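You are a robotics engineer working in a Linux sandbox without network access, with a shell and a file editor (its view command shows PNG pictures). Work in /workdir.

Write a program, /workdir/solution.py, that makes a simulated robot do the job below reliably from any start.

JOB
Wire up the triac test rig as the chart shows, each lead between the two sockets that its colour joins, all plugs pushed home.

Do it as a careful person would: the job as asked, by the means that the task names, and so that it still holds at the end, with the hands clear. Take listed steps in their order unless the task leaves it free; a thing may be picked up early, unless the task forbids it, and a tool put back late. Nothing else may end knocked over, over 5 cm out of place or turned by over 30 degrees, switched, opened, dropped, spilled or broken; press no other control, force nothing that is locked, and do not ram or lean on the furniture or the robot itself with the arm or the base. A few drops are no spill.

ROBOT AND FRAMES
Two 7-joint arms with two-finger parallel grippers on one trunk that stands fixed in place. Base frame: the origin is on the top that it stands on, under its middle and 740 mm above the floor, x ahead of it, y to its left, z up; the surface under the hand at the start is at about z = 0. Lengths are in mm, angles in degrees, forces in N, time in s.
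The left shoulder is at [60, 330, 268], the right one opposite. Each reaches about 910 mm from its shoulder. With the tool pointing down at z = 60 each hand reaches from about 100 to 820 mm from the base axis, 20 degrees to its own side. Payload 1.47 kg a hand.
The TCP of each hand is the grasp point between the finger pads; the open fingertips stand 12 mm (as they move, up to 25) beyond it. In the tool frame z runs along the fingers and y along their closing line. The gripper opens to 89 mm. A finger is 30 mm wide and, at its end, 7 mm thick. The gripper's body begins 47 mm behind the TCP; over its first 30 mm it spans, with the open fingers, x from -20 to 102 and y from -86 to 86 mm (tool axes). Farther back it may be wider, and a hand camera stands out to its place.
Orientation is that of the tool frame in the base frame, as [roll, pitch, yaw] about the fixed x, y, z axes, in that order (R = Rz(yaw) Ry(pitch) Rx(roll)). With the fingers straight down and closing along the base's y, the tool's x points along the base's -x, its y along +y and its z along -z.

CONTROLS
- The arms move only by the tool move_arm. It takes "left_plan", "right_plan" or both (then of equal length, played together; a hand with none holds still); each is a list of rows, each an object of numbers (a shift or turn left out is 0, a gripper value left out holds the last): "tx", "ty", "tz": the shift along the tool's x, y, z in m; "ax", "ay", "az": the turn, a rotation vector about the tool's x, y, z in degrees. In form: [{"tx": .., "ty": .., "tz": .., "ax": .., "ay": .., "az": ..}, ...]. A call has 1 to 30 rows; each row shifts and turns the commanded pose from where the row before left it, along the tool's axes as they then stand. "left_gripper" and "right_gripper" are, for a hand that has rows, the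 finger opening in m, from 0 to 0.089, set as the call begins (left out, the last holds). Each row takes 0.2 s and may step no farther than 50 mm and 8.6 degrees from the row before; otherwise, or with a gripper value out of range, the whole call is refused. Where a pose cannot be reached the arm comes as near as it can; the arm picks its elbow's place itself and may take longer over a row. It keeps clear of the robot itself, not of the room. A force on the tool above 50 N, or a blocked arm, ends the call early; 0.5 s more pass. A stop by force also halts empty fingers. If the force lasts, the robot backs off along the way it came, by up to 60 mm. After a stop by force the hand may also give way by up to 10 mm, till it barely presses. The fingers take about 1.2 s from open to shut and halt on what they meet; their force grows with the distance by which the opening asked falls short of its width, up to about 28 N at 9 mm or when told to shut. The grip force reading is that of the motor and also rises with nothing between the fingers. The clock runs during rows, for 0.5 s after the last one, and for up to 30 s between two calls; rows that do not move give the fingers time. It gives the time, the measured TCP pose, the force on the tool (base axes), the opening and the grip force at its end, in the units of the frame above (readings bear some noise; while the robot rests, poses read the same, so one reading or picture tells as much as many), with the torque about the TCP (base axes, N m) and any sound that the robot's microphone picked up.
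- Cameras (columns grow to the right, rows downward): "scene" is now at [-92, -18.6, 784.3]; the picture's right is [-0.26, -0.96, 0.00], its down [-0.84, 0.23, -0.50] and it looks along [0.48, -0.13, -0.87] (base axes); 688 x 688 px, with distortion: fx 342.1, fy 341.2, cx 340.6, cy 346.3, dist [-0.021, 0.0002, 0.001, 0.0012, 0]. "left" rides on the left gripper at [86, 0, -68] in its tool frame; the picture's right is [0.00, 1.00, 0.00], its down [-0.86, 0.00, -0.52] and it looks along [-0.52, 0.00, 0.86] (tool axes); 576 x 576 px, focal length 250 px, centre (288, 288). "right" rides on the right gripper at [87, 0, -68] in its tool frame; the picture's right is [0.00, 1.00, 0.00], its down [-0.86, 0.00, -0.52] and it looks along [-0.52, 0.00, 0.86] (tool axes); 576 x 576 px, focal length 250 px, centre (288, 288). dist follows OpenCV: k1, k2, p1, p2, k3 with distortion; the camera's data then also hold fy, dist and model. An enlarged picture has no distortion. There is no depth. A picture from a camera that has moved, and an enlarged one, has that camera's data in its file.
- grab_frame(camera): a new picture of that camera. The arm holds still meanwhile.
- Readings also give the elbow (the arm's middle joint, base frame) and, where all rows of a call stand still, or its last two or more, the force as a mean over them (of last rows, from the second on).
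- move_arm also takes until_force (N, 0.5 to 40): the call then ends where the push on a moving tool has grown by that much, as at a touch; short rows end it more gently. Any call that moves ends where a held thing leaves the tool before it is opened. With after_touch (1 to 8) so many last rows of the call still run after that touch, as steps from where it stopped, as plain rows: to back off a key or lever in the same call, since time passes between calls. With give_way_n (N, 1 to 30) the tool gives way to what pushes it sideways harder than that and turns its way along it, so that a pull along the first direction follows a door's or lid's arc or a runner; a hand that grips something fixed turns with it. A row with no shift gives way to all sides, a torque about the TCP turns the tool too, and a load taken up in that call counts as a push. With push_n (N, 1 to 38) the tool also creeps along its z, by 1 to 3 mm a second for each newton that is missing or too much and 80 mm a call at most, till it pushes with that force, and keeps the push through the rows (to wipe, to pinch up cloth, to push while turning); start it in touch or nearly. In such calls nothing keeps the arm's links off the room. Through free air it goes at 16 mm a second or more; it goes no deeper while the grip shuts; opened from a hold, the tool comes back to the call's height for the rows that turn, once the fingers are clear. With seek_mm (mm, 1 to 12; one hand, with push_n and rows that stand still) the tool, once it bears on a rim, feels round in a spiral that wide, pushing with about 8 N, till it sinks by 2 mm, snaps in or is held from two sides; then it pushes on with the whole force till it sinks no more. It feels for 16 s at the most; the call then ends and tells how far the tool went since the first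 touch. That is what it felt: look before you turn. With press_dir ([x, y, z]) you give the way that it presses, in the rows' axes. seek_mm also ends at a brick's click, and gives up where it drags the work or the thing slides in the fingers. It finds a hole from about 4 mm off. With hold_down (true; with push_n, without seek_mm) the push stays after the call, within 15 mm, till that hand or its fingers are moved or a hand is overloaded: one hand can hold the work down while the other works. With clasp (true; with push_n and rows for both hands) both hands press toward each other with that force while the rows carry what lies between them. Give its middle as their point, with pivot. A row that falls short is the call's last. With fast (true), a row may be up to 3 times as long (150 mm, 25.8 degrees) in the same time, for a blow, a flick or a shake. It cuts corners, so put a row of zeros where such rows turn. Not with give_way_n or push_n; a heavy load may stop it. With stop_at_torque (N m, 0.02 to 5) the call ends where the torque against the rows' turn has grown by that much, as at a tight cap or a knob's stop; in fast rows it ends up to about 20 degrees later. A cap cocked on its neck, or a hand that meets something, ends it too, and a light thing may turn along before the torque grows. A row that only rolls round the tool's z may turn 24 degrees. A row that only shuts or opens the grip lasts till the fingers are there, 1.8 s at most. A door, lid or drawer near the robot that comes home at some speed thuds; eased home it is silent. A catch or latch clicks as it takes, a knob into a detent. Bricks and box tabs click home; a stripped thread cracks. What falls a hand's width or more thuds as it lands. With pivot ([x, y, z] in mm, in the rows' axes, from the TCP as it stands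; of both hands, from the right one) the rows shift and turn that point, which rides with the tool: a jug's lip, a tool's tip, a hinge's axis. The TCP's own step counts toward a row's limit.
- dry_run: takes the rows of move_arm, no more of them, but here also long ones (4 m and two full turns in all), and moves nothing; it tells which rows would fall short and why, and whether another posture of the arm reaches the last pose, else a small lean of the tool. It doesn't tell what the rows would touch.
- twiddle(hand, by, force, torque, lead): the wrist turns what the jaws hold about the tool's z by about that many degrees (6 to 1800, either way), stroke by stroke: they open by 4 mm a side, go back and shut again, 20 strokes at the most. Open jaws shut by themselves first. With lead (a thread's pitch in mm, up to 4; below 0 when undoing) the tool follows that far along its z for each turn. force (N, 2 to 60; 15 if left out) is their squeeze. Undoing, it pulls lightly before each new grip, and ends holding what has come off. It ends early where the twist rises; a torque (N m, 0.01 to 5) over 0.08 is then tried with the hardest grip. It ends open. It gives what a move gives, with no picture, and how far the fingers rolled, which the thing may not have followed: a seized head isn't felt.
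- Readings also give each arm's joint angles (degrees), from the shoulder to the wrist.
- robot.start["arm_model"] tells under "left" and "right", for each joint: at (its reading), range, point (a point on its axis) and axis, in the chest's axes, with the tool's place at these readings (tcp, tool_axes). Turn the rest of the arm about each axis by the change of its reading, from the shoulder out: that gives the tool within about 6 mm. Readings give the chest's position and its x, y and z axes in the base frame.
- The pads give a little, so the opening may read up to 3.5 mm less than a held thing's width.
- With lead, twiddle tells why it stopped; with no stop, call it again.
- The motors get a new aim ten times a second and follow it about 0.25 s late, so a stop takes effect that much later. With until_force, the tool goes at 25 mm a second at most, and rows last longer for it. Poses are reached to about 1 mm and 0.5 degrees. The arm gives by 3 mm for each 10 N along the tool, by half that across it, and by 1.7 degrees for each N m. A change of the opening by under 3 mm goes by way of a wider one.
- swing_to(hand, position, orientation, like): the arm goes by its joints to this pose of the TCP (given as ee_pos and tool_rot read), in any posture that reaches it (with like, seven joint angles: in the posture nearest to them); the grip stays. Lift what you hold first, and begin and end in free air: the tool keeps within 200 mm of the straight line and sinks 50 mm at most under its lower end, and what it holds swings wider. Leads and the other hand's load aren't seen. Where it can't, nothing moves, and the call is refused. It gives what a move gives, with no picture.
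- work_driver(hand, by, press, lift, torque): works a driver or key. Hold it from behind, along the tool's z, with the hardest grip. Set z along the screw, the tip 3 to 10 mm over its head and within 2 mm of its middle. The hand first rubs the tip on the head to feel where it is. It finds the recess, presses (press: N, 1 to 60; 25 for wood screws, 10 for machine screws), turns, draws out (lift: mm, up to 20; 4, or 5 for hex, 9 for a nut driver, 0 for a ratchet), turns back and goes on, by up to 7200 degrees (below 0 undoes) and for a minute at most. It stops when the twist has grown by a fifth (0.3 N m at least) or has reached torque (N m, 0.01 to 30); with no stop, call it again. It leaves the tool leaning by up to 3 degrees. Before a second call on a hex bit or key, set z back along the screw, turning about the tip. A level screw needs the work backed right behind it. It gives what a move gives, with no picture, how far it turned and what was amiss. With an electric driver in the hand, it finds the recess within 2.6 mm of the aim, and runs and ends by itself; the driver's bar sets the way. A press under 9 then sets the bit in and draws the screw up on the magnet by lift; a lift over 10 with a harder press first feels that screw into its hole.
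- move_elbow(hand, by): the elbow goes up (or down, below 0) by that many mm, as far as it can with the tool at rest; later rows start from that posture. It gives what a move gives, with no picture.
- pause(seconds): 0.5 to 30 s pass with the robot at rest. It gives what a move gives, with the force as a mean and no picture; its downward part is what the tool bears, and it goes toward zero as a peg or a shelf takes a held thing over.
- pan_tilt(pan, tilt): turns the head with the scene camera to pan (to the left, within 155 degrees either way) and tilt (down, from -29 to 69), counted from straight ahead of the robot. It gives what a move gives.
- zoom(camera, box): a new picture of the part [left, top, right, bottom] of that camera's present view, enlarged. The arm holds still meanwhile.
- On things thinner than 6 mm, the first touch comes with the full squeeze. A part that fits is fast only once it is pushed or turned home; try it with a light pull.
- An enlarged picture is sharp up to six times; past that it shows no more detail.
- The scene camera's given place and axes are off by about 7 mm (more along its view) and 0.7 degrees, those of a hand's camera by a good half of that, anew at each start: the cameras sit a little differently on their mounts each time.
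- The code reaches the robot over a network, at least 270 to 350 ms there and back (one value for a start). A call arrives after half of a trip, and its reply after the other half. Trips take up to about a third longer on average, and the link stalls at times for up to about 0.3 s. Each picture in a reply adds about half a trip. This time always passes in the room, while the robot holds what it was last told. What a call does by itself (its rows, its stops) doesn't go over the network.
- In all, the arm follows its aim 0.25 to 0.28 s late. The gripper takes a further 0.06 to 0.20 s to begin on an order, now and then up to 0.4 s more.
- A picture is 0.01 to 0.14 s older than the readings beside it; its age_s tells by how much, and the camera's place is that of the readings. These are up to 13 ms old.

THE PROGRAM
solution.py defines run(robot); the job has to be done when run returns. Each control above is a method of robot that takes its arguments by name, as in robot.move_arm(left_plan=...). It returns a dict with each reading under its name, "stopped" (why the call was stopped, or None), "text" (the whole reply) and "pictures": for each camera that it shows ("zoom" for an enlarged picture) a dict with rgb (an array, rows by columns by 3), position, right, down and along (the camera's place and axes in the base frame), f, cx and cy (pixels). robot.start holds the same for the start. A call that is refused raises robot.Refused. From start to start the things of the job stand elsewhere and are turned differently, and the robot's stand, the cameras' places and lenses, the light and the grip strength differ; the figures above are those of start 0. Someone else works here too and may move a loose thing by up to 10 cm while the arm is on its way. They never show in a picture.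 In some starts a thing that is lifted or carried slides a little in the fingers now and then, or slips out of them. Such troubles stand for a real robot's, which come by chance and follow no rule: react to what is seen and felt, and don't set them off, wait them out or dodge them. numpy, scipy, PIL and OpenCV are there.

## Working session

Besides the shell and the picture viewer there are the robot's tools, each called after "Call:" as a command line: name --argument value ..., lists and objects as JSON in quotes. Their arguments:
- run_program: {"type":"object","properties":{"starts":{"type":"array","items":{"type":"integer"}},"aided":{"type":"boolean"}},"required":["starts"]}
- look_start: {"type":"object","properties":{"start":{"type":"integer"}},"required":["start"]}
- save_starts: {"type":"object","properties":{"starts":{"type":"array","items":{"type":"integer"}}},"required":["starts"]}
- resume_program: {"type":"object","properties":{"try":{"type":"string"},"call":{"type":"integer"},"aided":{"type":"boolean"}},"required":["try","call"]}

Start 0 reads:
time_s: 0.0
left_ee_pos: [390.6, -29.0, 329.1]
left_tool_rot: [180.0, 0.0, 180.0]
left_wrist_force: [0.3, 0.7, 0.2]
left_ft_torque: [0.0, 0.01, 0.0]
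left_opening: 88.9
left_gripper_force: 0.1
left_joint angles: [43.1, 1.7, 4.4, 98.3, -0.1, 80.0, -132.5]
left_elbow: [102.1, 286.5, 558.3]
right_ee_pos: [344.1, -390.5, 361.1]
right_tool_rot: [180.0, 0.0, -180.0]
right_wrist_force: [0.4, -0.3, -0.1]
right_ft_torque: [-0.01, 0.0, 0.04]
right_opening: 88.8
right_gripper_force: 0.1
right_joint angles: [-53.6, -42.1, 26.2, 126.1, 17.3, 92.8, 147.3]
right_elbow: [-18.4, -186.0, 516.7]
chest position: [-0.1, -0.1, 268.1]
chest axes: [[1.0, 0.0, 0.0], [0.0, 1.0, 0.0], [0.0, 0.0, 1.0]]
head pan, tilt: [-15.3, 60.2]
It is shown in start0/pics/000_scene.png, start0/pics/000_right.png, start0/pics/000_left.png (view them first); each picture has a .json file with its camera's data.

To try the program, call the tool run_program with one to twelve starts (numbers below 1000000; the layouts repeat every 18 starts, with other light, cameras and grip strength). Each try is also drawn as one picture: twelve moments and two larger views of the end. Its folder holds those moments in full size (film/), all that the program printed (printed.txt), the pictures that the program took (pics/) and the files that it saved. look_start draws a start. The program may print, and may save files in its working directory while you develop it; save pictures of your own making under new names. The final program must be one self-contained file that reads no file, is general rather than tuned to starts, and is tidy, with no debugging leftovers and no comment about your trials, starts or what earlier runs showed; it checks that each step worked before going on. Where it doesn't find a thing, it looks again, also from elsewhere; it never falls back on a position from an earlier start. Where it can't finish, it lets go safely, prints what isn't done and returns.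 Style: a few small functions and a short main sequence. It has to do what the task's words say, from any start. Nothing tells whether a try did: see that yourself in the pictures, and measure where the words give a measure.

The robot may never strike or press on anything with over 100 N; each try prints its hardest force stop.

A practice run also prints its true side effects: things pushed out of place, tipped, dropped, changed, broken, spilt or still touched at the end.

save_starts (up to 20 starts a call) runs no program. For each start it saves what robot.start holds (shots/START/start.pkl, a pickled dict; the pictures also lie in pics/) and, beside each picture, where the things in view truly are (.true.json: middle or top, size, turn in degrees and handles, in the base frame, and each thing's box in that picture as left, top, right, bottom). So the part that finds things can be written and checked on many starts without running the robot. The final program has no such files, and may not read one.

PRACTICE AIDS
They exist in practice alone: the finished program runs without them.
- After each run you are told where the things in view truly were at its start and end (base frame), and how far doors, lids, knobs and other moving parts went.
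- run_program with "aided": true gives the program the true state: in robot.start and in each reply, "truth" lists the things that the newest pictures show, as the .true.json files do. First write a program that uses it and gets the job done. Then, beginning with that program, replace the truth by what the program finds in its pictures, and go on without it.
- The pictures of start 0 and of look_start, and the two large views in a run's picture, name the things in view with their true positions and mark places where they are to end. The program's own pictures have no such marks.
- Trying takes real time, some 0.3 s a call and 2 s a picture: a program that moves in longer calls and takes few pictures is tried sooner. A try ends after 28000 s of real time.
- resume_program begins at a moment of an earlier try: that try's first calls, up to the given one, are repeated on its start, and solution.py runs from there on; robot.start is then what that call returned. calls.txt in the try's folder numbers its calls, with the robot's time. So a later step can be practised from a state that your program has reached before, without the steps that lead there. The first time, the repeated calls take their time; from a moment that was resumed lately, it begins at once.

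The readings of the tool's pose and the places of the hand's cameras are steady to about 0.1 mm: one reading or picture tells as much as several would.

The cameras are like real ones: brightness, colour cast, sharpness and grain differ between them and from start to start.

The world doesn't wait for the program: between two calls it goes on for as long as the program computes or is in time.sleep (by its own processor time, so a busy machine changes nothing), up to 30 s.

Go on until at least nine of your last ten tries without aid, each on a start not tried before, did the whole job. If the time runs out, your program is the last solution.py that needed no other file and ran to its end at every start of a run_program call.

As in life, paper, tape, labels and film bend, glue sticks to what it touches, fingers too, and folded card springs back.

```bash
cd /workdir; ls -laR . | head -50; cat start0/pics/*.json; nproc; free -g; python3 -c "import cv2, scipy, numpy; print(cv2.__version__, scipy.__version__, numpy.__version__)"; pip list 2>/dev/null
```

```text
.:
total 16
drwxr-xr-x  4 agent agent 4096 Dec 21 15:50 .
drwxr-xr-x 22 root  root  4096 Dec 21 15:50 ..
drwxr-xr-x  2 agent agent 4096 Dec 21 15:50 pics
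drwxr-xr-x  3 agent agent 4096 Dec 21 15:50 start0

./pics:
total 8
drwxr-xr-x 2 agent agent 4096 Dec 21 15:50 .
drwxr-xr-x 4 agent agent 4096 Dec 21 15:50 ..

./start0:
total 12
drwxr-xr-x 3 agent agent 4096 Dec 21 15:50 .
drwxr-xr-x 4 agent agent 4096 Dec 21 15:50 ..
drwxr-xr-x 2 agent agent 4096 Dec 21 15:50 pics

./start0/pics:
total 1348
drwxr-xr-x 2 agent agent   4096 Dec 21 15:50 .
drwxr-xr-x 3 agent agent   4096 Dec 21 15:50 ..
-rw-r--r-- 1 agent agent    194 Jan  1  1970 000_left.json
-rw-r--r-- 1 agent agent 403852 Jan  1  1970 000_left.png
-rw-r--r-- 1 agent agent    195 Jan  1  1970 000_right.json
-rw-r--r-- 1 agent agent 407767 Jan  1  1970 000_right.png
-rw-r--r-- 1 agent agent    271 Jan  1  1970 000_scene.json
-rw-r--r-- 1 agent agent 543328 Jan  1  1970 000_scene.png
{"position": [304.3, -29.2, 395.5], "right": [0.0009, 1.0, -0.0004], "down": [0.8567, -0.0004, 0.5157], "along": [0.5157, -0.0009, -0.8567], "f": 250.2, "cx": 288.0, "cy": 288.0, "age_s": 0.033}{"position": [257.0, -391.3, 428.5], "right": [0.0008, 1.0, -0.0004], "down": [0.8566, -0.0005, 0.5161], "along": [0.5161, -0.0008, -0.8566], "f": 250.2, "cx": 288.0, "cy": 288.0, "age_s": 0.038}{"position": [-92.0, -18.6, 784.3], "right": [-0.264, -0.9645, 0.0], "down": [-0.8369, 0.2291, -0.4971], "along": [0.4795, -0.1313, -0.8677], "f": 342.1, "cx": 340.6, "cy": 346.3, "fy": 341.2, "dist": [-0.021, 0.0002, 0.001, 0.0012, 0], "model": "radial", "age_s": 0.041}2
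               total        used        free      shared  buff/cache   available
Mem:               3           0           3           0           0           3
Swap:              0           0           0
4.12.0 1.16.1 2.3.5
```

View /workdir/start0/pics/000_scene.png

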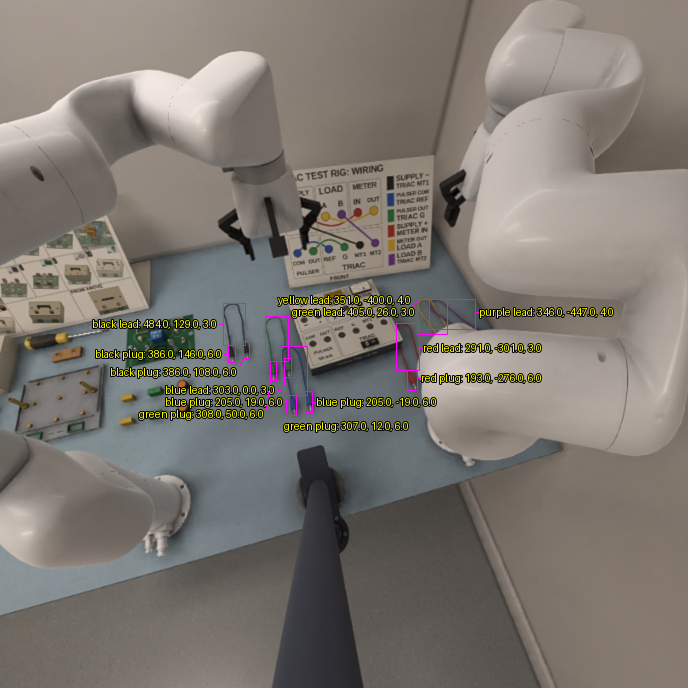

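View /workdir/start0/pics/000_right.png

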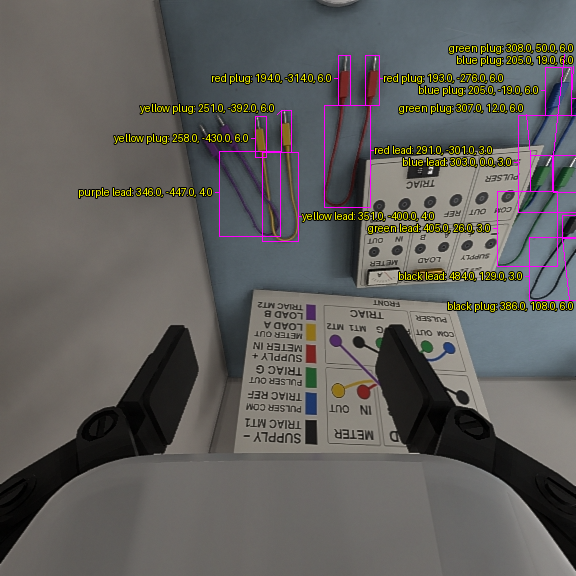

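View /workdir/start0/pics/000_left.png

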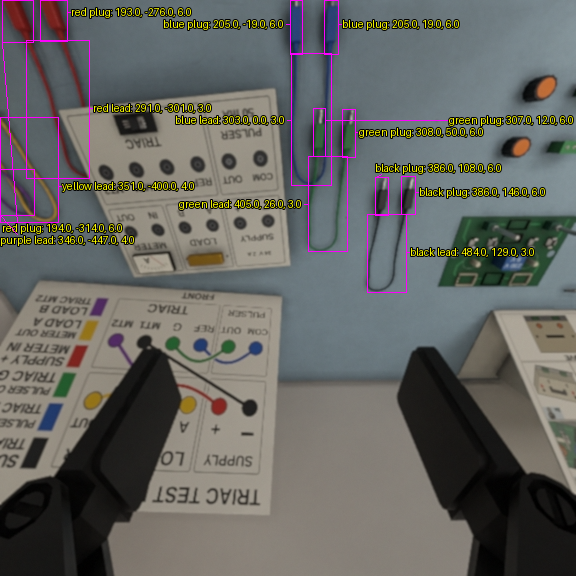

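Call:
save_starts --starts '[0,1,2,3,4,5,6,7,8,9,10,11,12,13,14,15,16,17]'

```text
shots/0: start.pkl, pics/000_scene.true.json, pics/000_right.true.json, pics/000_left.true.json
shots/1: start.pkl, pics/000_scene.true.json, pics/000_right.true.json, pics/000_left.true.json
shots/2: start.pkl, pics/000_scene.true.json, pics/000_right.true.json, pics/000_left.true.json
shots/3: start.pkl, pics/000_scene.true.json, pics/000_right.true.json, pics/000_left.true.json
shots/4: start.pkl, pics/000_scene.true.json, pics/000_right.true.json, pics/000_left.true.json
shots/5: start.pkl, pics/000_scene.true.json, pics/000_right.true.json, pics/000_left.true.json
shots/6: start.pkl, pics/000_scene.true.json, pics/000_right.true.json, pics/000_left.true.json
shots/7: start.pkl, pics/000_scene.true.json, pics/000_right.true.json, pics/000_left.true.json
shots/8: start.pkl, pics/000_scene.true.json, pics/000_right.true.json, pics/000_left.true.json
shots/9: start.pkl, pics/000_scene.true.json, pics/000_right.true.json, pics/000_left.true.json
shots/10: start.pkl, pics/000_scene.true.json, pics/000_right.true.json, pics/000_left.true.json
shots/11: start.pkl, pics/000_scene.true.json, pics/000_right.true.json, pics/000_left.true.json
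shots/12: start.pkl, pics/000_scene.true.json, pics/000_right.true.json, pics/000_left.true.json
shots/13: start.pkl, pics/000_scene.true.json, pics/000_right.true.json, pics/000_left.true.json
shots/14: start.pkl, pics/000_scene.true.json, pics/000_right.true.json, pics/000_left.true.json
shots/15: start.pkl, pics/000_scene.true.json, pics/000_right.true.json, pics/000_left.true.json
shots/16: start.pkl, pics/000_scene.true.json, pics/000_right.true.json, pics/000_left.true.json
shots/17: start.pkl, pics/000_scene.true.json, pics/000_right.true.json, pics/000_left.true.json
```

Call:
look_start --start 1

```text
time_s: 0.0
left_ee_pos: [318.6, 35.4, 365.6]
left_tool_rot: [180.0, 0.0, 180.0]
left_wrist_force: [0.2, 0.4, -0.2]
left_ft_torque: [0.03, -0.03, 0.0]
left_opening: 88.7
left_gripper_force: 0.1
left_joint angles: [39.8, -16.4, 7.4, 111.1, 2.1, 85.2, -133.2]
left_elbow: [29.8, 346.6, 562.5]
right_ee_pos: [380.5, -374.7, 345.4]
right_tool_rot: [180.0, 0.0, -180.0]
right_wrist_force: [0.0, 0.3, -0.4]
right_ft_torque: [-0.02, 0.0, 0.05]
right_opening: 88.7
right_gripper_force: 0.1
right_joint angles: [-57.1, -38.7, 33.7, 124.5, 20.3, 89.2, 150.1]
right_elbow: [1.7, -191.9, 524.0]
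chest position: [-0.1, -0.0, 268.0]
chest axes: [[1.0, 0.0004, 0.0], [-0.0004, 1.0, 0.0], [0.0, 0.0, 1.0]]
head pan, tilt: [-14.0, 62.3]
pictures: runs/002_start1/pics/000_scene.png, runs/002_start1/pics/000_right.png, runs/002_start1/pics/000_left.png
```

```bash
cd /workdir; ls -R shots/0; cat shots/0/pics/000_scene.true.json; echo; python3 -c "
import pickle
s=pickle.load(open('shots/0/start.pkl','rb'))
for k,v in s.items():
    if k=='pictures':
        for c,p in v.items(): print(c,{a:(b if a!='rgb' else b.shape) for a,b in p.items()})
    else: print(repr(k),v)
"
python3 -c "
import cv2,numpy as np
for j in range(3):
    ims=[cv2.imread(f'shots/{i}/pics/000_scene.png')[40:560,60:660] for i in range(j*6,j*6+6)]
    cv2.imwrite(f'/tmp/m{j}.png',np.vstack([np.hstack(ims[:3]),np.hstack(ims[3:])]))
"
```

```text
shots/0:
pics
start.pkl

shots/0/pics:
000_left.json
000_left.png
000_left.true.json
000_right.json
000_right.png
000_right.true.json
000_scene.json
000_scene.png
000_scene.true.json
{"time_s": 0.0, "things": [{"name": "black lead", "centre": [484.0, 129.0, 3.0], "corners": [[410.0, 146.0, 6.0], [410.0, 108.0, 6.0], [543.0, 115.0, 2.0], [543.0, 146.0, 2.0]], "top_z": 6.0, "box": [223, 303, 245, 345]}, {"name": "black plug", "centre": [386.0, 146.0, 6.0], "size": [12.0, 12.0, 52.0], "yaw": -89.0, "tilt": 90, "foot_top_z": [0.0, 12.0], "box": [228, 345, 235, 362]}, {"name": "black plug", "centre": [386.0, 108.0, 6.0], "size": [12.0, 12.0, 52.0], "yaw": -89.0, "tilt": 90, "foot_top_z": [0.0, 12.0], "box": [243, 341, 249, 358]}, {"name": "blue lead", "centre": [303.0, 0.0, 3.0], "corners": [[229.0, 19.0, 6.0], [229.0, -19.0, 6.0], [363.0, -11.0, 2.0], [363.0, 16.0, 2.0]], "top_z": 6.0, "box": [281, 346, 307, 395]}, {"name": "blue plug", "centre": [205.0, 19.0, 6.0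], "size": [12.0, 12.0, 52.0], "yaw": -90.0, "tilt": 90, "foot_top_z": [0.0, 12.0], "box": [289, 395, 296, 415]}, {"name": "blue plug", "centre": [205.0, -19.0, 6.0], "size": [12.0, 12.0, 52.0], "yaw": -90.0, "tilt": 90, "foot_top_z": [0.0, 12.0], "box": [305, 391, 312, 412]}, {"name": "green lead", "centre": [405.0, 26.0, 3.0], "corners": [[332.0, 49.0, 6.0], [331.0, 11.0, 7.0], [464.0, 8.0, 2.0], [465.0, 39.0, 2.0]], "top_z": 7.0, "box": [265, 316, 288, 361]}, {"name": "green plug", "centre": [308.0, 50.0, 6.0], "size": [12.0, 12.0, 52.0], "yaw": -93.0, "tilt": 90, "foot_top_z": [0.0, 12.0], "box": [270, 361, 276, 380]}, {"name": "green plug", "centre": [307.0, 12.0, 6.0], "size": [12.0, 12.0, 52.0], "yaw": -93.0, "tilt": 88, "foot_top_z": [0.0, 13.0], "box": [284, 358, 291, 377]}, {"name": "red lead", "centre": [291.0, -301.0, 3.0], "corners": [[218.0, -314.0, 6.0], [351.0, -323.0, 2.0], [352.0, -294.0, 2.0], [217.0, -276.0, 6.0]], "top_z": 6.0, "box": [396, 323, 419, 370]}, {"name": "red plug", "centre": [193.0, -276.0, 6.0], "size": [12.0, 12.0, 52.0], "yaw": -89.0, "tilt": 90, "foot_top_z": [0.0, 12.0], "box": [407, 370, 417, 390]}, {"name": "red plug", "centre": [194.0, -314.0, 6.0], "size": [12.0, 12.0, 52.0], "yaw": -89.0, "tilt": 90, "foot_top_z": [0.0, 12.0]}, {"name": "yellow lead", "centre": [351.0, -400.0, 4.0], "corners": [[275.0, -390.0, 6.0], [281.0, -428.0, 6.0], [413.0, -408.0, 6.0], [407.0, -377.0, 3.0]], "top_z": 6.0, "box": [417, 299, 447, 334]}, {"name": "yellow plug", "centre": [251.0, -392.0, 6.0], "size": [12.0, 12.0, 52.0], "yaw": -85.0, "tilt": 90, "foot_top_z": [0.0, 12.0]}, {"name": "yellow plug", "centre": [258.0, -430.0, 6.0], "size": [12.0, 12.0, 52.0], "yaw": -84.0, "tilt": 90, "foot_top_z": [0.0, 12.0]}, {"name": "purple lead", "centre":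 [346.0, -447.0, 4.0], "corners": [[274.0, -466.0, 6.0], [287.0, -494.0, 6.0], [407.0, -435.0, 2.0], [393.0, -406.0, 3.0]], "top_z": 6.0, "box": [429, 299, 475, 329]}]}
'stopped' None
'text' time_s: 0.0
left_ee_pos: [390.6, -29.0, 329.1]
left_tool_rot: [180.0, 0.0, 180.0]
left_wrist_force: [0.3, 0.7, 0.2]
left_ft_torque: [0.0, 0.01, 0.0]
left_opening: 88.9
left_gripper_force: 0.1
left_joint angles: [43.1, 1.7, 4.4, 98.3, -0.1, 80.0, -132.5]
left_elbow: [102.1, 286.5, 558.3]
right_ee_pos: [344.1, -390.5, 361.1]
right_tool_rot: [180.0, 0.0, -180.0]
right_wrist_force: [0.4, -0.3, -0.1]
right_ft_torque: [-0.01, 0.0, 0.04]
right_opening: 88.8
right_gripper_force: 0.1
right_joint angles: [-53.6, -42.1, 26.2, 126.1, 17.3, 92.8, 147.3]
right_elbow: [-18.4, -186.0, 516.7]
chest position: [-0.1, -0.1, 268.1]
chest axes: [[1.0, 0.0, 0.0], [0.0, 1.0, 0.0], [0.0, 0.0, 1.0]]
head pan, tilt: [-15.3, 60.2]
'time_s' 0.0
'left_ee_pos' [390.6, -29.0, 329.1]
'left_tool_rot' [180.0, 0.0, 180.0]
'left_wrist_force' [0.3, 0.7, 0.2]
'left_ft_torque' [0.0, 0.01, 0.0]
'left_opening' 88.9
'left_gripper_force' 0.1
'left_joint angles' [43.1, 1.7, 4.4, 98.3, -0.1, 80.0, -132.5]
'left_elbow' [102.1, 286.5, 558.3]
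'right_ee_pos' [344.1, -390.5, 361.1]
'right_tool_rot' [180.0, 0.0, -180.0]
'right_wrist_force' [0.4, -0.3, -0.1]
'right_ft_torque' [-0.01, 0.0, 0.04]
'right_opening' 88.8
'right_gripper_force' 0.1
'right_joint angles' [-53.6, -42.1, 26.2, 126.1, 17.3, 92.8, 147.3]
'right_elbow' [-18.4, -186.0, 516.7]
'chest position' [-0.1, -0.1, 268.1]
'chest axes' [[1.0, 0.0, 0.0], [0.0, 1.0, 0.0], [0.0, 0.0, 1.0]]
'head pan, tilt' [-15.3, 60.2]
scene {'position': array([-92. , -18.6, 784.3]), 'right': array([-0.264 , -0.9645,  0.    ]), 'down': array([-0.8369,  0.2291, -0.4971]), 'along': array([ 0.4795, -0.1313, -0.8677]), 'f': 342.1, 'cx': 340.6, 'cy': 346.3, 'fy': 341.2, 'dist': array([-0.021 ,  0.0002,  0.001 ,  0.0012,  0.    ]), 'model': 'radial', 'age_s': 0.041, 'rgb': (688, 688, 3)}
right {'position': array([ 257. , -391.3,  428.5]), 'right': array([ 8.e-04,  1.e+00, -4.e-04]), 'down': array([ 8.566e-01, -5.000e-04,  5.161e-01]), 'along': array([ 5.161e-01, -8.000e-04, -8.566e-01]), 'f': 250.2, 'cx': 288.0, 'cy': 288.0, 'age_s': 0.038, 'rgb': (576, 576, 3)}
left {'position': array([304.3, -29.2, 395.5]), 'right': array([ 9.e-04,  1.e+00, -4.e-04]), 'down': array([ 8.567e-01, -4.000e-04,  5.157e-01]), 'along': array([ 0.5157, -0.0009, -0.8567]), 'f': 250.2, 'cx': 288.0, 'cy': 288.0, 'age_s': 0.033, 'rgb': (576, 576, 3)}
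'arm_model' {'left': {'at': [43.07, 1.71, 4.37, 98.34, -0.13, 79.96, -132.53], 'range': [[-175.0, 175.0], [-116.0, 118.0], [-175.0, 175.0], [-3.0, 181.0], [-175.0, 175.0], [-95.0, 178.0], [-175.0, 175.0]], 'point': [[60.0, 330.0, 0.0], [60.0, 330.0, 0.0], [66.4, 324.0, 292.9], [101.9, 285.4, 291.3], [339.2, 27.0, 307.9], [339.2, 27.0, 307.9], [390.5, -28.9, 210.9]], 'axis': [[0.0, 0.0, -1.0], [0.6828, 0.7306, 0.0], [-0.0218, 0.0204, -0.9996], [0.7365, 0.6764, -0.0023], [-0.6657, 0.7255, 0.1744], [0.7368, 0.6761, 0.0], [0.0, -0.0001, 1.0]], 'slides': [False, False, False, False, False, False, False], 'tcp': [390.5, -28.9, 61.1], 'tool_axes': [[-1.0, -0.0001, 0.0], [-0.0001, 1.0, 0.0001], [0.0, 0.0001, -1.0]]}, 'right': {'at': [-53.63, -42.13, 26.23, 126.08, 17.27, 92.85, 147.32], 'range': [[-175.0, 175.0], [-116.0, 118.0], [-175.0, 175.0], [-3.0, 181.0], [-175.0, 175.0], [-95.0, 178.0], [-175.0, 175.0]], 'point': [[60.0, -330.0, 0.0], [60.0, -330.0, 0.0], [-56.6, -171.7, 217.3], [-17.2, -186.1, 248.9], [280.1, -349.4, 339.9], [280.1, -349.4, 339.9], [344.1, -390.4, 242.9]], 'axis': [[0.0, 0.0, 1.0], [0.8052, 0.593, 0.0], [-0.3978, 0.5402, 0.7416], [0.528, 0.7958, -0.2965], [0.8407, -0.5392, 0.0497], [0.5399, 0.8417, 0.0], [0.0, 0.0, -1.0]], 'slides': [False, False, False, False, False, False, False], 'tcp': [344.1, -390.4, 93.1], 'tool_axes': [[-1.0, -0.0001, 0.0], [-0.0001, 1.0, 0.0], [0.0, 0.0, -1.0]]}}
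```

View /tmp/m0.png

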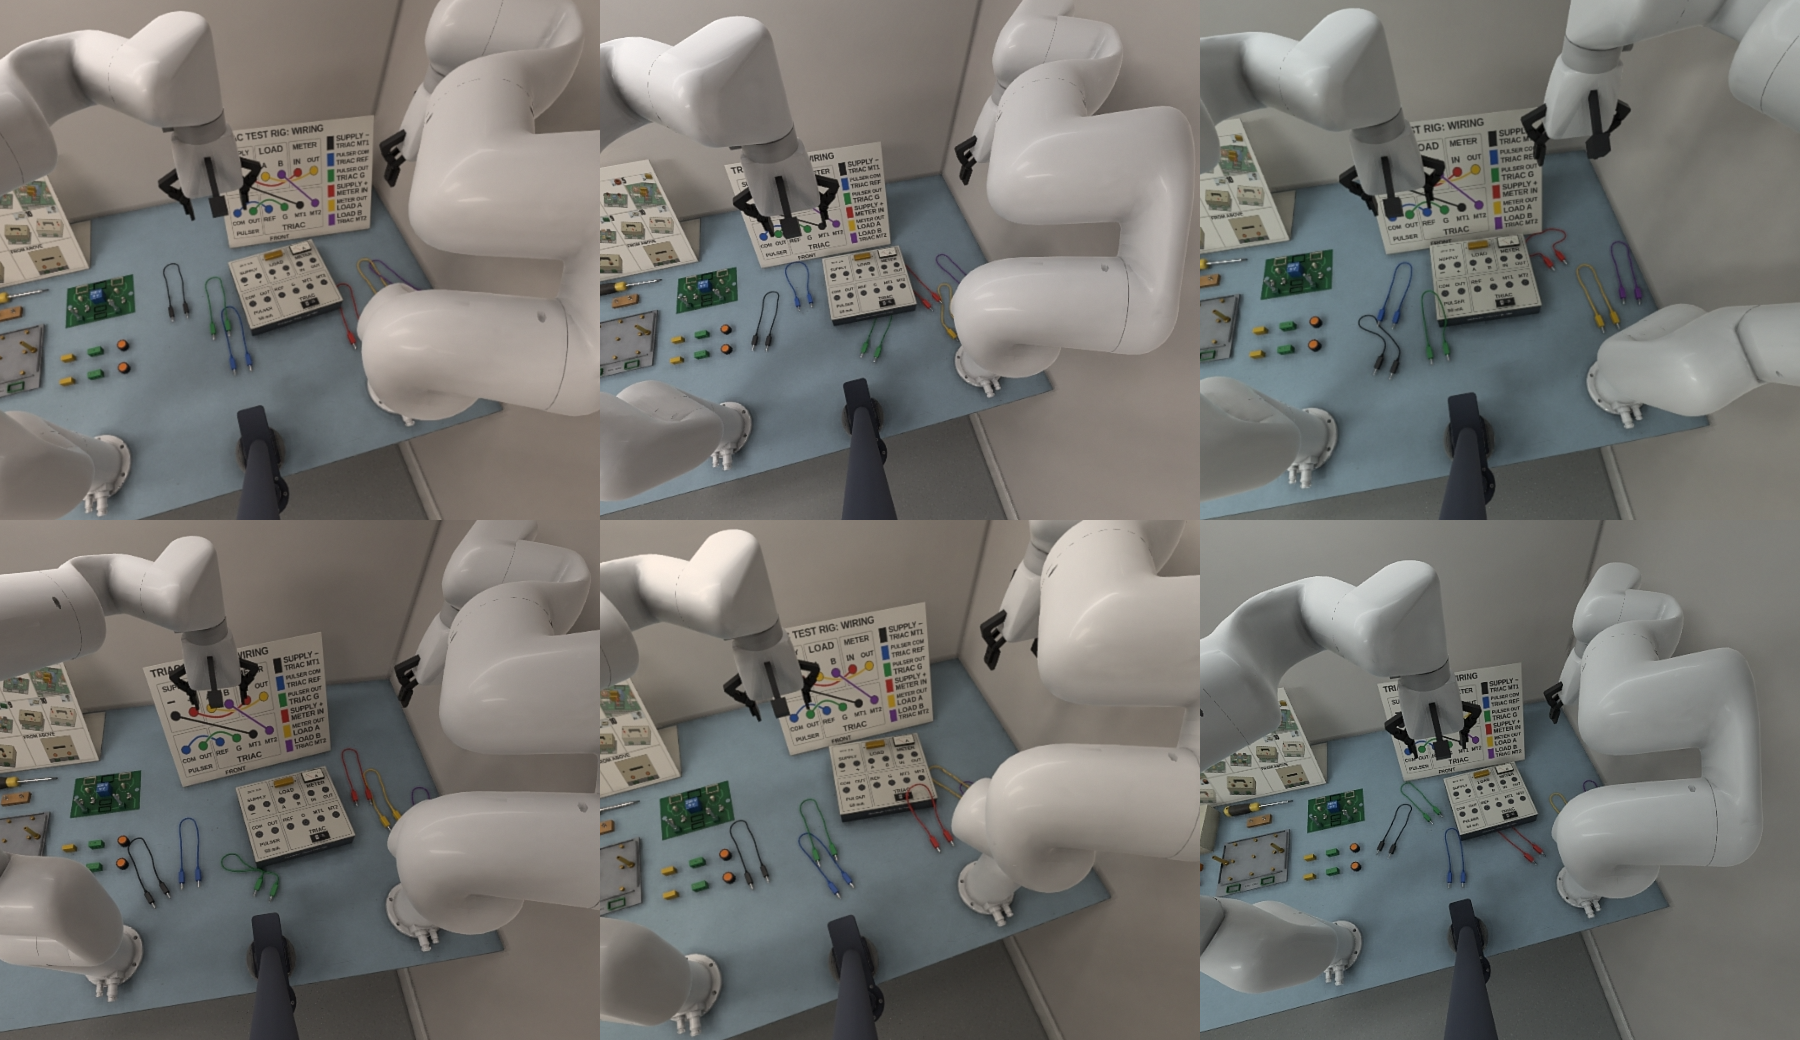

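View /tmp/m1.png

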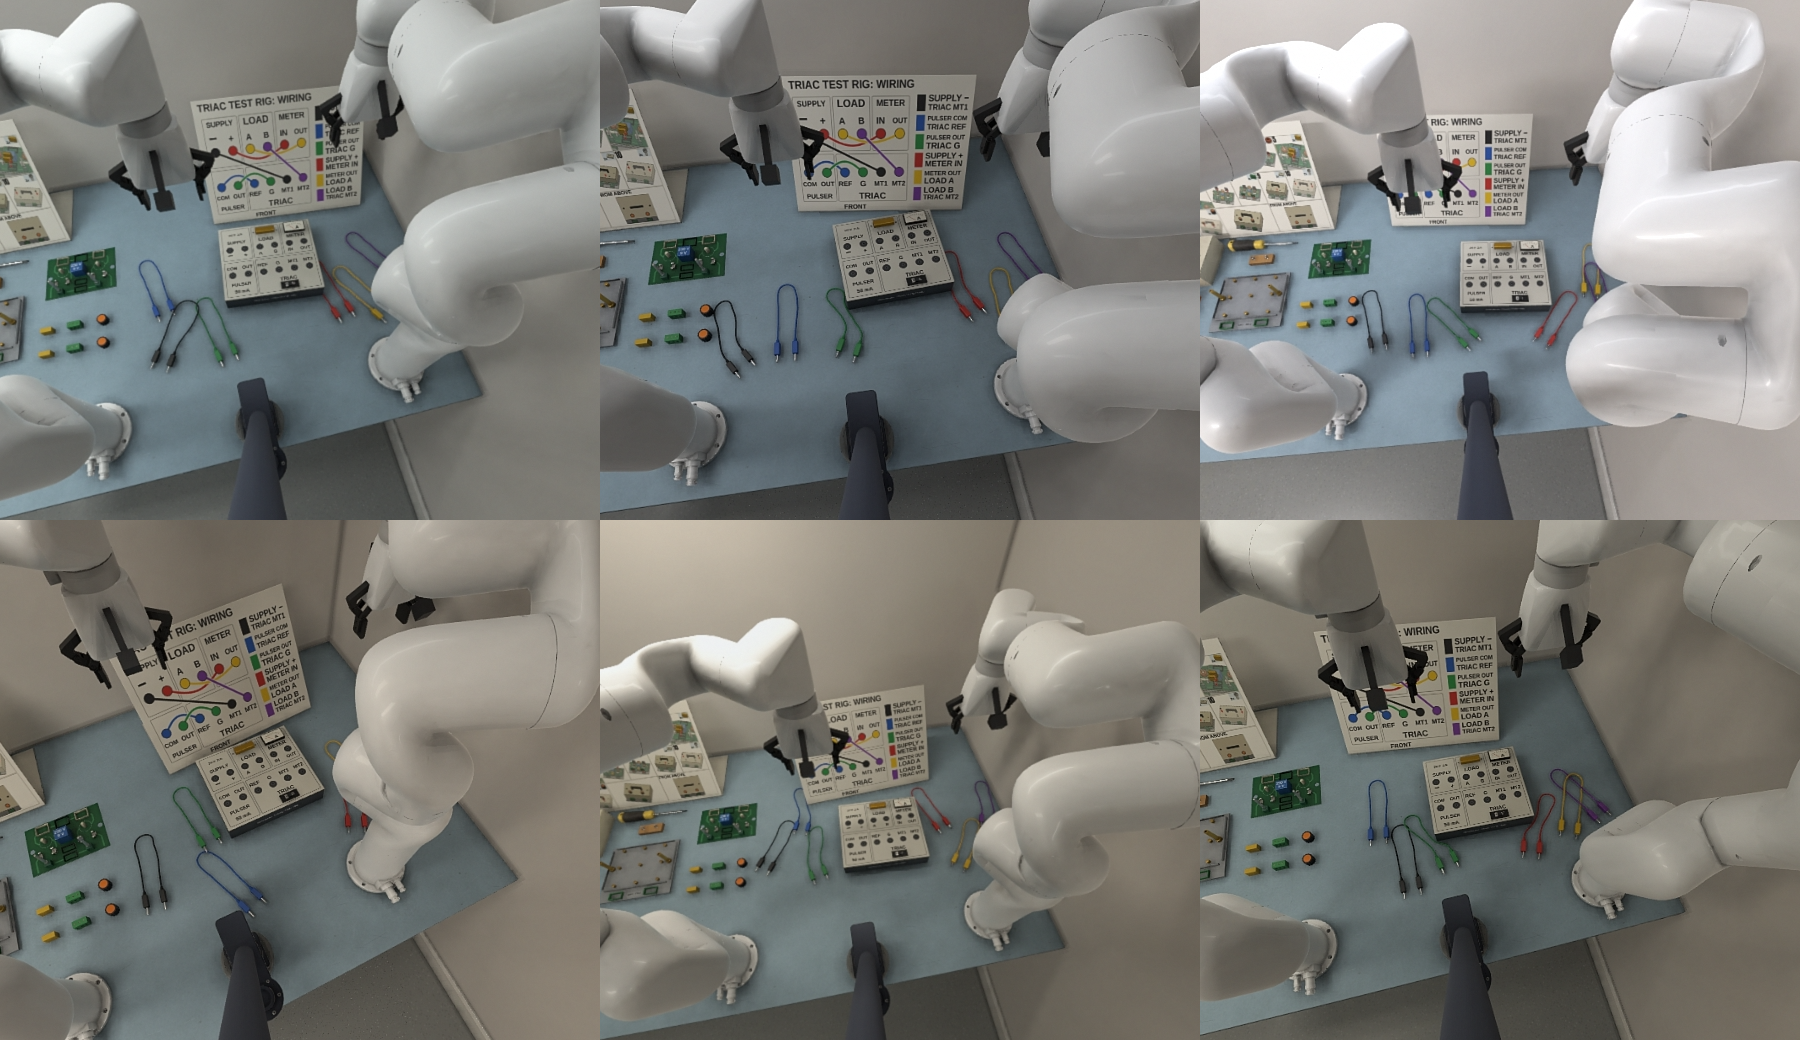

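View /tmp/m2.png

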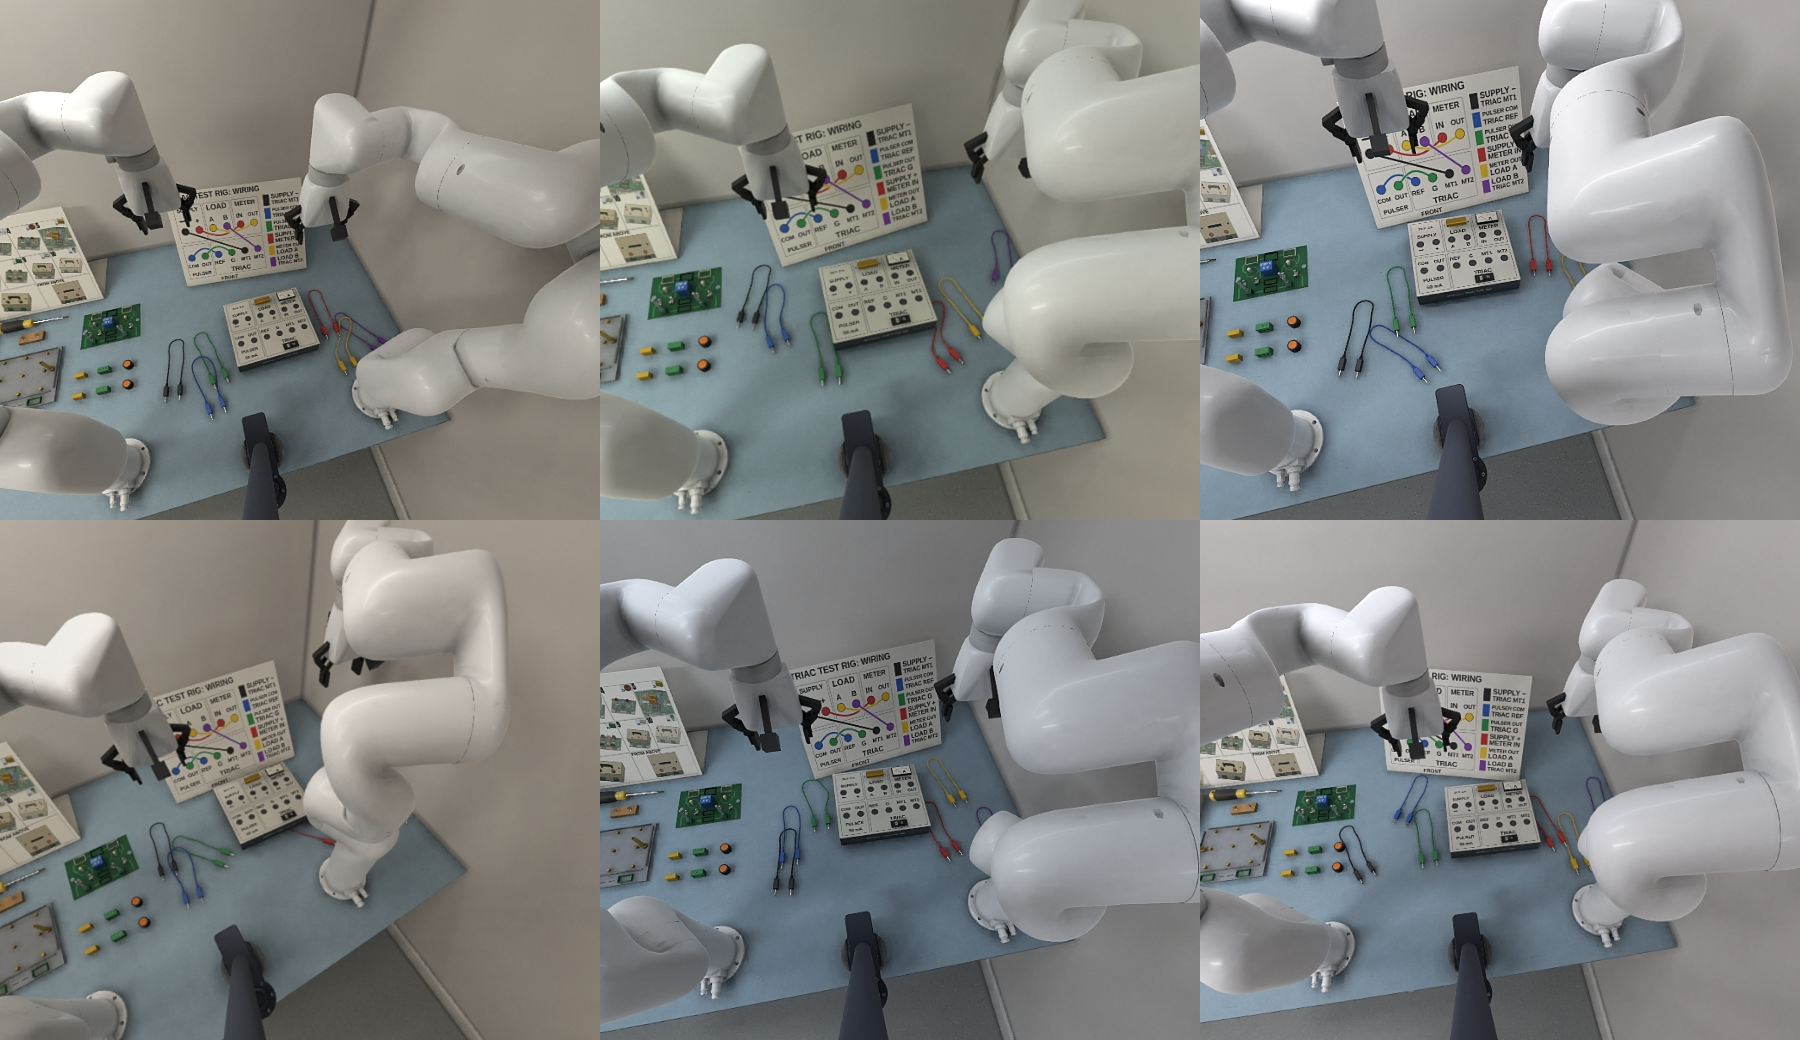

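```bash
cd /workdir; python3 -c "
import json
for i in range(18):
    seen={}
    for c in ['scene','left','right']:
        for t in json.load(open(f'shots/{i}/pics/000_{c}.true.json'))['things']:
            seen[(t['name'],tuple(t.get('centre',t.get('top',[]))))]=t
    print('==',i)
    s=''
    for k,t in sorted(seen.items()):
        if 'plug' in k[0]: s+=' %s%s y%d t%d;'%(k[0][:3],[int(x) for x in t['centre']],t['yaw'],t.get('tilt',0))
        elif 'lead' not in k[0]: print(t)
    print(s)
"
```

```text
== 0
 bla[386, 108, 6] y-89 t90; bla[386, 146, 6] y-89 t90; blu[205, -19, 6] y-90 t90; blu[205, 19, 6] y-90 t90; gre[307, 12, 6] y-93 t88; gre[308, 50, 6] y-93 t90; red[193, -276, 6] y-89 t90; red[194, -314, 6] y-89 t90; yel[251, -392, 6] y-85 t90; yel[258, -430, 6] y-84 t90;
== 1
 bla[259, 209, 6] y-106 t90; bla[270, 246, 6] y-106 t90; blu[359, 115, 6] y-86 t90; blu[362, 77, 6] y-86 t90; gre[152, -74, 6] y-124 t90; gre[174, -42, 6] y-124 t90; red[260, -254, 6] y-67 t90; red[274, -289, 6] y-67 t90; yel[153, -292, 6] y-69 t90; yel[167, -327, 6] y-69 t90;
== 2
 bla[179, 143, 6] y-115 t90; bla[195, 177, 6] y-115 t90; blu[301, 131, 6] y-110 t90; blu[314, 167, 6] y-110 t90; gre[198, 60, 6] y-86 t90; gre[201, 22, 6] y-86 t90; red[389, -268, 6] y-70 t90; red[403, -304, 6] y-70 t90; yel[207, -342, 6] y-87 t90; yel[209, -380, 6] y-87 t90;
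== 3
 bla[169, 254, 6] y-62 t90; bla[187, 220, 6] y-62 t90; blu[207, 143, 6] y-90 t90; blu[207, 181, 6] y-90 t90; gre[146, -25, 6] y-119 t90; gre[164, 9, 6] y-119 t90; red[363, -307, 6] y-91 t90; red[364, -269, 6] y-91 t90; yel[279, -328, 6] y-74 t90; yel[289, -364, 6] y-74 t90;
== 4
 bla[246, 178, 6] y-82 t90; bla[252, 140, 6] y-82 t90; blu[163, -2, 6] y-72 t90; blu[175, -38, 6] y-72 t90; gre[253, -25, 6] y-87 t90; gre[253, 17, 6] y-88 t88; red[195, -262, 6] y-83 t90; red[199, -299, 6] y-83 t90; yel[254, -399, 6] y-61 t90; yel[272, -432, 6] y-60 t88;
== 5
 bla[291, 164, 6] y-120 t90; bla[310, 197, 6] y-120 t90; blu[155, -21, 6] y-104 t90; blu[164, 16, 6] y-104 t90; gre[371, 44, 6] y-63 t90; gre[388, 10, 6] y-63 t90; red[167, -222, 6] y-60 t90; red[186, -255, 6] y-60 t90; yel[196, -377, 6] y-80 t90; yel[203, -415, 6] y-80 t90;
== 6
 bla[182, 171, 6] y-117 t90; bla[199, 205, 6] y-117 t90; blu[314, 192, 6] y-77 t90; blu[323, 155, 6] y-77 t90; gre[167, 61, 6] y-77 t90; gre[175, 24, 6] y-77 t90; pur[279, -398, 6] y-63 t90; red[208, -234, 6] y-77 t91; red[216, -271, 6] y-77 t90; yel[182, -333, 6] y-62 t90;
== 7
 bla[182, 258, 6] y-55 t90; bla[203, 226, 6] y-55 t90; blu[207, 128, 6] y-93 t90; blu[209, 166, 6] y-93 t90; gre[184, -1, 6] y-115 t90; gre[199, 34, 6] y-115 t90; red[240, -251, 6] y-66 t90; red[255, -286, 6] y-66 t90; yel[180, -358, 6] y-96 t90; yel[184, -320, 6] y-96 t90;
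== 8
 bla[195, 266, 6] y-78 t90; bla[202, 229, 6] y-78 t90; blu[171, 157, 6] y-87 t90; blu[172, 119, 6] y-87 t90; gre[173, 22, 6] y-52 t90; gre[197, -8, 6] y-52 t90; red[159, -203, 6] y-129 t90; red[183, -173, 6] y-129 t90; yel[295, -362, 6] y-106 t90; yel[305, -325, 6] y-102 t90;
== 9
 bla[193, 114, 6] y-98 t90; bla[198, 152, 6] y-98 t90; blu[97, -35, 6] y-69 t90; blu[111, -70, 6] y-69 t90; gre[277, -5, 6] y-83 t90; gre[281, -42, 6] y-83 t90; red[158, -362, 6] y-116 t90; red[175, -328, 6] y-116 t90; yel[235, -414, 6] y-79 t90; yel[243, -451, 6] y-79 t90;
== 10
 bla[295, 237, 6] y-120 t90; bla[314, 270, 6] y-120 t90; blu[410, 126, 6] y-107 t90; blu[421, 162, 6] y-107 t90; gre[247, 121, 6] y-75 t90; gre[257, 85, 6] y-75 t90; red[343, -269, 6] y-72 t90; red[355, -305, 6] y-72 t90; yel[204, -319, 6] y-129 t90; yel[228, -289, 6] y-129 t90;
== 11
 bla[145, 112, 6] y-88 t90; bla[146, 74, 6] y-88 t90; blu[289, 133, 6] y-95 t90; blu[293, 171, 6] y-95 t90; gre[181, 19, 6] y-78 t90; gre[188, -18, 6] y-78 t90; red[164, -219, 6] y-110 t90; red[176, -183, 6] y-110 t90; yel[191, -325, 6] y-117 t90; yel[208, -289, 6] y-114 t90;
== 12
 bla[209, 182, 6] y-99 t90; bla[214, 220, 6] y-99 t90; blu[137, 111, 6] y-78 t90; blu[145, 74, 6] y-78 t90; gre[214, 91, 6] y-77 t90; gre[222, 54, 6] y-77 t90; red[275, -264, 6] y-89 t90; red[276, -302, 6] y-89 t90; yel[154, -274, 6] y-83 t90; yel[159, -311, 6] y-83 t90;
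== 13
 bla[362, 203, 6] y-107 t90; bla[373, 239, 6] y-107 t90; blu[292, 171, 6] y-74 t90; blu[302, 134, 6] y-74 t90; gre[189, 24, 6] y-92 t90; gre[191, 62, 6] y-92 t90; red[162, -208, 6] y-64 t90; red[179, -243, 6] y-64 t90; yel[225, -305, 6] y-72 t90; yel[237, -341, 6] y-72 t90;
== 14
 bla[185, 185, 6] y-108 t90; bla[196, 221, 6] y-108 t90; blu[139, 58, 6] y-60 t90; blu[158, 25, 6] y-60 t90; gre[261, 55, 6] y-90 t90; gre[261, 93, 6] y-90 t90; red[335, -295, 6] y-103 t90; red[343, -258, 6] y-103 t90; yel[200, -377, 6] y-89 t90; yel[200, -339, 6] y-89 t90;
== 15
{'name': 'triac test rig', 'centre': [365.0, -259.0, 30.0], 'size': [240.0, 210.0, 60.0], 'yaw': -94.0, 'tilt': 0, 'foot_top_z': [0.0, 60.0], 'box': [361, 56, 576, 253]}
{'name': 'wiring chart', 'centre': [600.0, -247.0, 133.0], 'size': [420.0, 193.0, 265.0], 'yaw': -93.0, 'tilt': 0, 'foot_top_z': [0.0, 265.0], 'box': [309, 253, 576, 474]}
 bla[317, 50, 6] y-98 t90; bla[322, 88, 6] y-98 t90; blu[212, 20, 6] y-97 t90; blu[217, 58, 6] y-97 t90; gre[261, -62, 6] y-52 t90; gre[285, -92, 6] y-52 t90; red[163, -363, 6] y-51 t90; red[187, -393, 6] y-51 t90;
== 16
 bla[194, 154, 6] y-95 t90; bla[201, 192, 6] y-98 t90; blu[270, 174, 6] y-97 t90; blu[273, 134, 6] y-95 t90; gre[362, 84, 6] y-87 t90; gre[364, 47, 6] y-87 t90; red[210, -249, 6] y-71 t90; red[223, -285, 6] y-71 t90; yel[371, -314, 6] y-77 t90; yel[379, -351, 6] y-77 t90;
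== 17
 bla[233, 265, 6] y-61 t90; bla[251, 232, 6] y-61 t90; blu[389, 127, 6] y-115 t90; blu[405, 162, 6] y-115 t90; gre[255, 98, 6] y-84 t90; gre[259, 60, 6] y-84 t90; red[254, -259, 6] y-76 t90; red[263, -296, 6] y-76 t90; yel[181, -307, 6] y-85 t90; yel[184, -345, 6] y-85 t90;
```

View /workdir/runs/002_start1/pics/000_left.png

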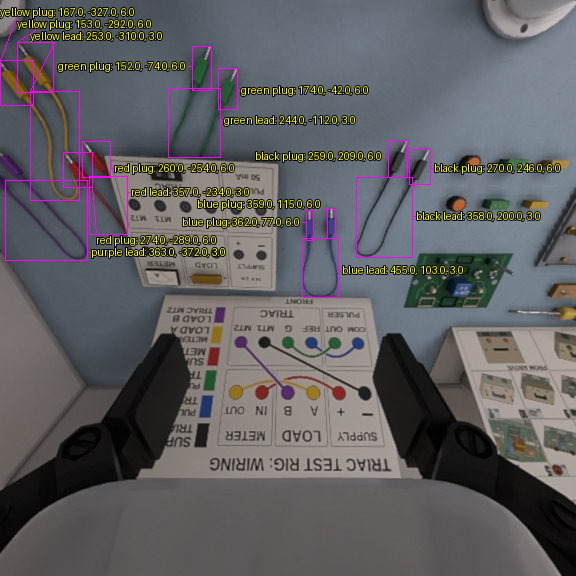

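```bash
mkdir -p /workdir/dev; cd /workdir; cat > dev/base.py <<'EOF'
import numpy as np, cv2, pickle, time
from scipy.spatial.transform import Rotation as Rot
np.set_printoptions(precision=2, suppress=True, linewidth=160)
def unit(v):
    v=np.asarray(v,float); return v/np.linalg.norm(v)
def rpy(a): return Rot.from_euler('xyz',a,degrees=True).as_matrix()
def torpy(R): return Rot.from_matrix(R).as_euler('xyz',degrees=True)
def rot(axis,deg): return Rot.from_rotvec(unit(axis)*np.radians(deg)).as_matrix()
DOWN=np.diag([-1.,1,-1])
class Bot:
    def __init__(s,robot): s.r=robot; s.last=robot.start; s.n=0; s.log=[]
    def pose(s,h): return np.array(s.last[h+'_ee_pos'],float), rpy(s.last[h+'_tool_rot'])
    def rows(s,h,way,step=40,turn=8):
        p,R=s.pose(h); out=[]
        for q,S in way:
            q=np.asarray(q,float)
            rv=Rot.from_matrix(R.T@S).as_rotvec()
            n=max(1,int(np.ceil(max(np.linalg.norm(q-p)/step,np.degrees(np.linalg.norm(rv))/turn))))
            d=(q-p)/n; dR=Rot.from_rotvec(rv/n).as_matrix()
            for i in range(n):
                t=R.T@d/1000; a=np.degrees(rv/n)
                out.append(dict(tx=t[0],ty=t[1],tz=t[2],ax=a[0],ay=a[1],az=a[2])); R=R@dR
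            p=q;R=S
        return [{k:float(v) for k,v in r.items()} for r in out]
    def call(s,name,**kw):
        t=time.time()
        r=getattr(s.r,name)(**kw)
        if 'left_ee_pos' in r: s.last=r
        return r
    def go(s,h,way,grip=None,step=40,turn=8,**kw):
        rows=s.rows(h,way,step,turn)
        if grip is not None: kw[h+'_gripper']=grip/1000
        for i in range(0,len(rows),30):
            r=s.call('move_arm',**{h+'_plan':rows[i:i+30]},**kw)
            if r['stopped']: print('STOP',r['stopped']); break
        p,R=s.pose(h)
        print(h,'at',p,'err',p-way[-1][0],'%.2f'%np.degrees(Rot.from_matrix(R.T@way[-1][1]).magnitude()),'F',r[h+'_wrist_force'],'open',r[h+'_opening'],'q',r[h+'_joint angles'],'t',r['time_s'])
        return r
    def grip(s,h,w,n=1):
        r=s.call('move_arm',**{h+'_plan':[{}]*n,h+'_gripper':w/1000}); print('grip',r[h+'_opening'],r[h+'_gripper_force'],r[h+'_wrist_force']); return r
    def snap(s,cam,name,box=None):
        r=s.call('grab_frame',camera=cam) if box is None else s.call('zoom',camera=cam,box=box)
        p=r['pictures'][cam if box is None else 'zoom']
        cv2.imwrite(name+'.png',p['rgb'][...,::-1])
        pickle.dump((p,{k:v for k,v in s.last.items() if k!='pictures'}),open(name+'.pkl','wb'))
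        return p
CAM=np.array([86.,0,-68])
def campose(c,yaw=0,lean=0):
    R=rot([0,0,1],yaw)@rot([0,1,0],31+lean)@DOWN
    return np.asarray(c,float)-R@CAM,R
EOF
cat > dev/e1.py <<'EOF'
def run(robot):
    b=Bot(robot)
    r=b.go('right',[([330,-400,360],DOWN)])
    print(r['text']); print(r.keys(), r['pictures'].keys())
    b.go('left',[campose([300,-130,330])])
    b.snap('left','rig')
    b.snap('left','rigz',[144,200,432,488])
    b.go('left',[campose([330,-130,230])])
    b.snap('left','rig2')
    b.go('left',[campose([200,0,230])])
    b.go('left',[campose([200,0,170])])
    b.snap('left','plug')
    b.snap('left','plugz',[216,216,360,360])
    b.go('left',[([300,100,250],DOWN)])
    r=b.snap('scene','sc')
    r=b.snap('scene','scz',[270,130,450,310])
    print(b.last['text'])
EOF
cat dev/base.py dev/e1.py > solution.py
```

```text
(no output)
```

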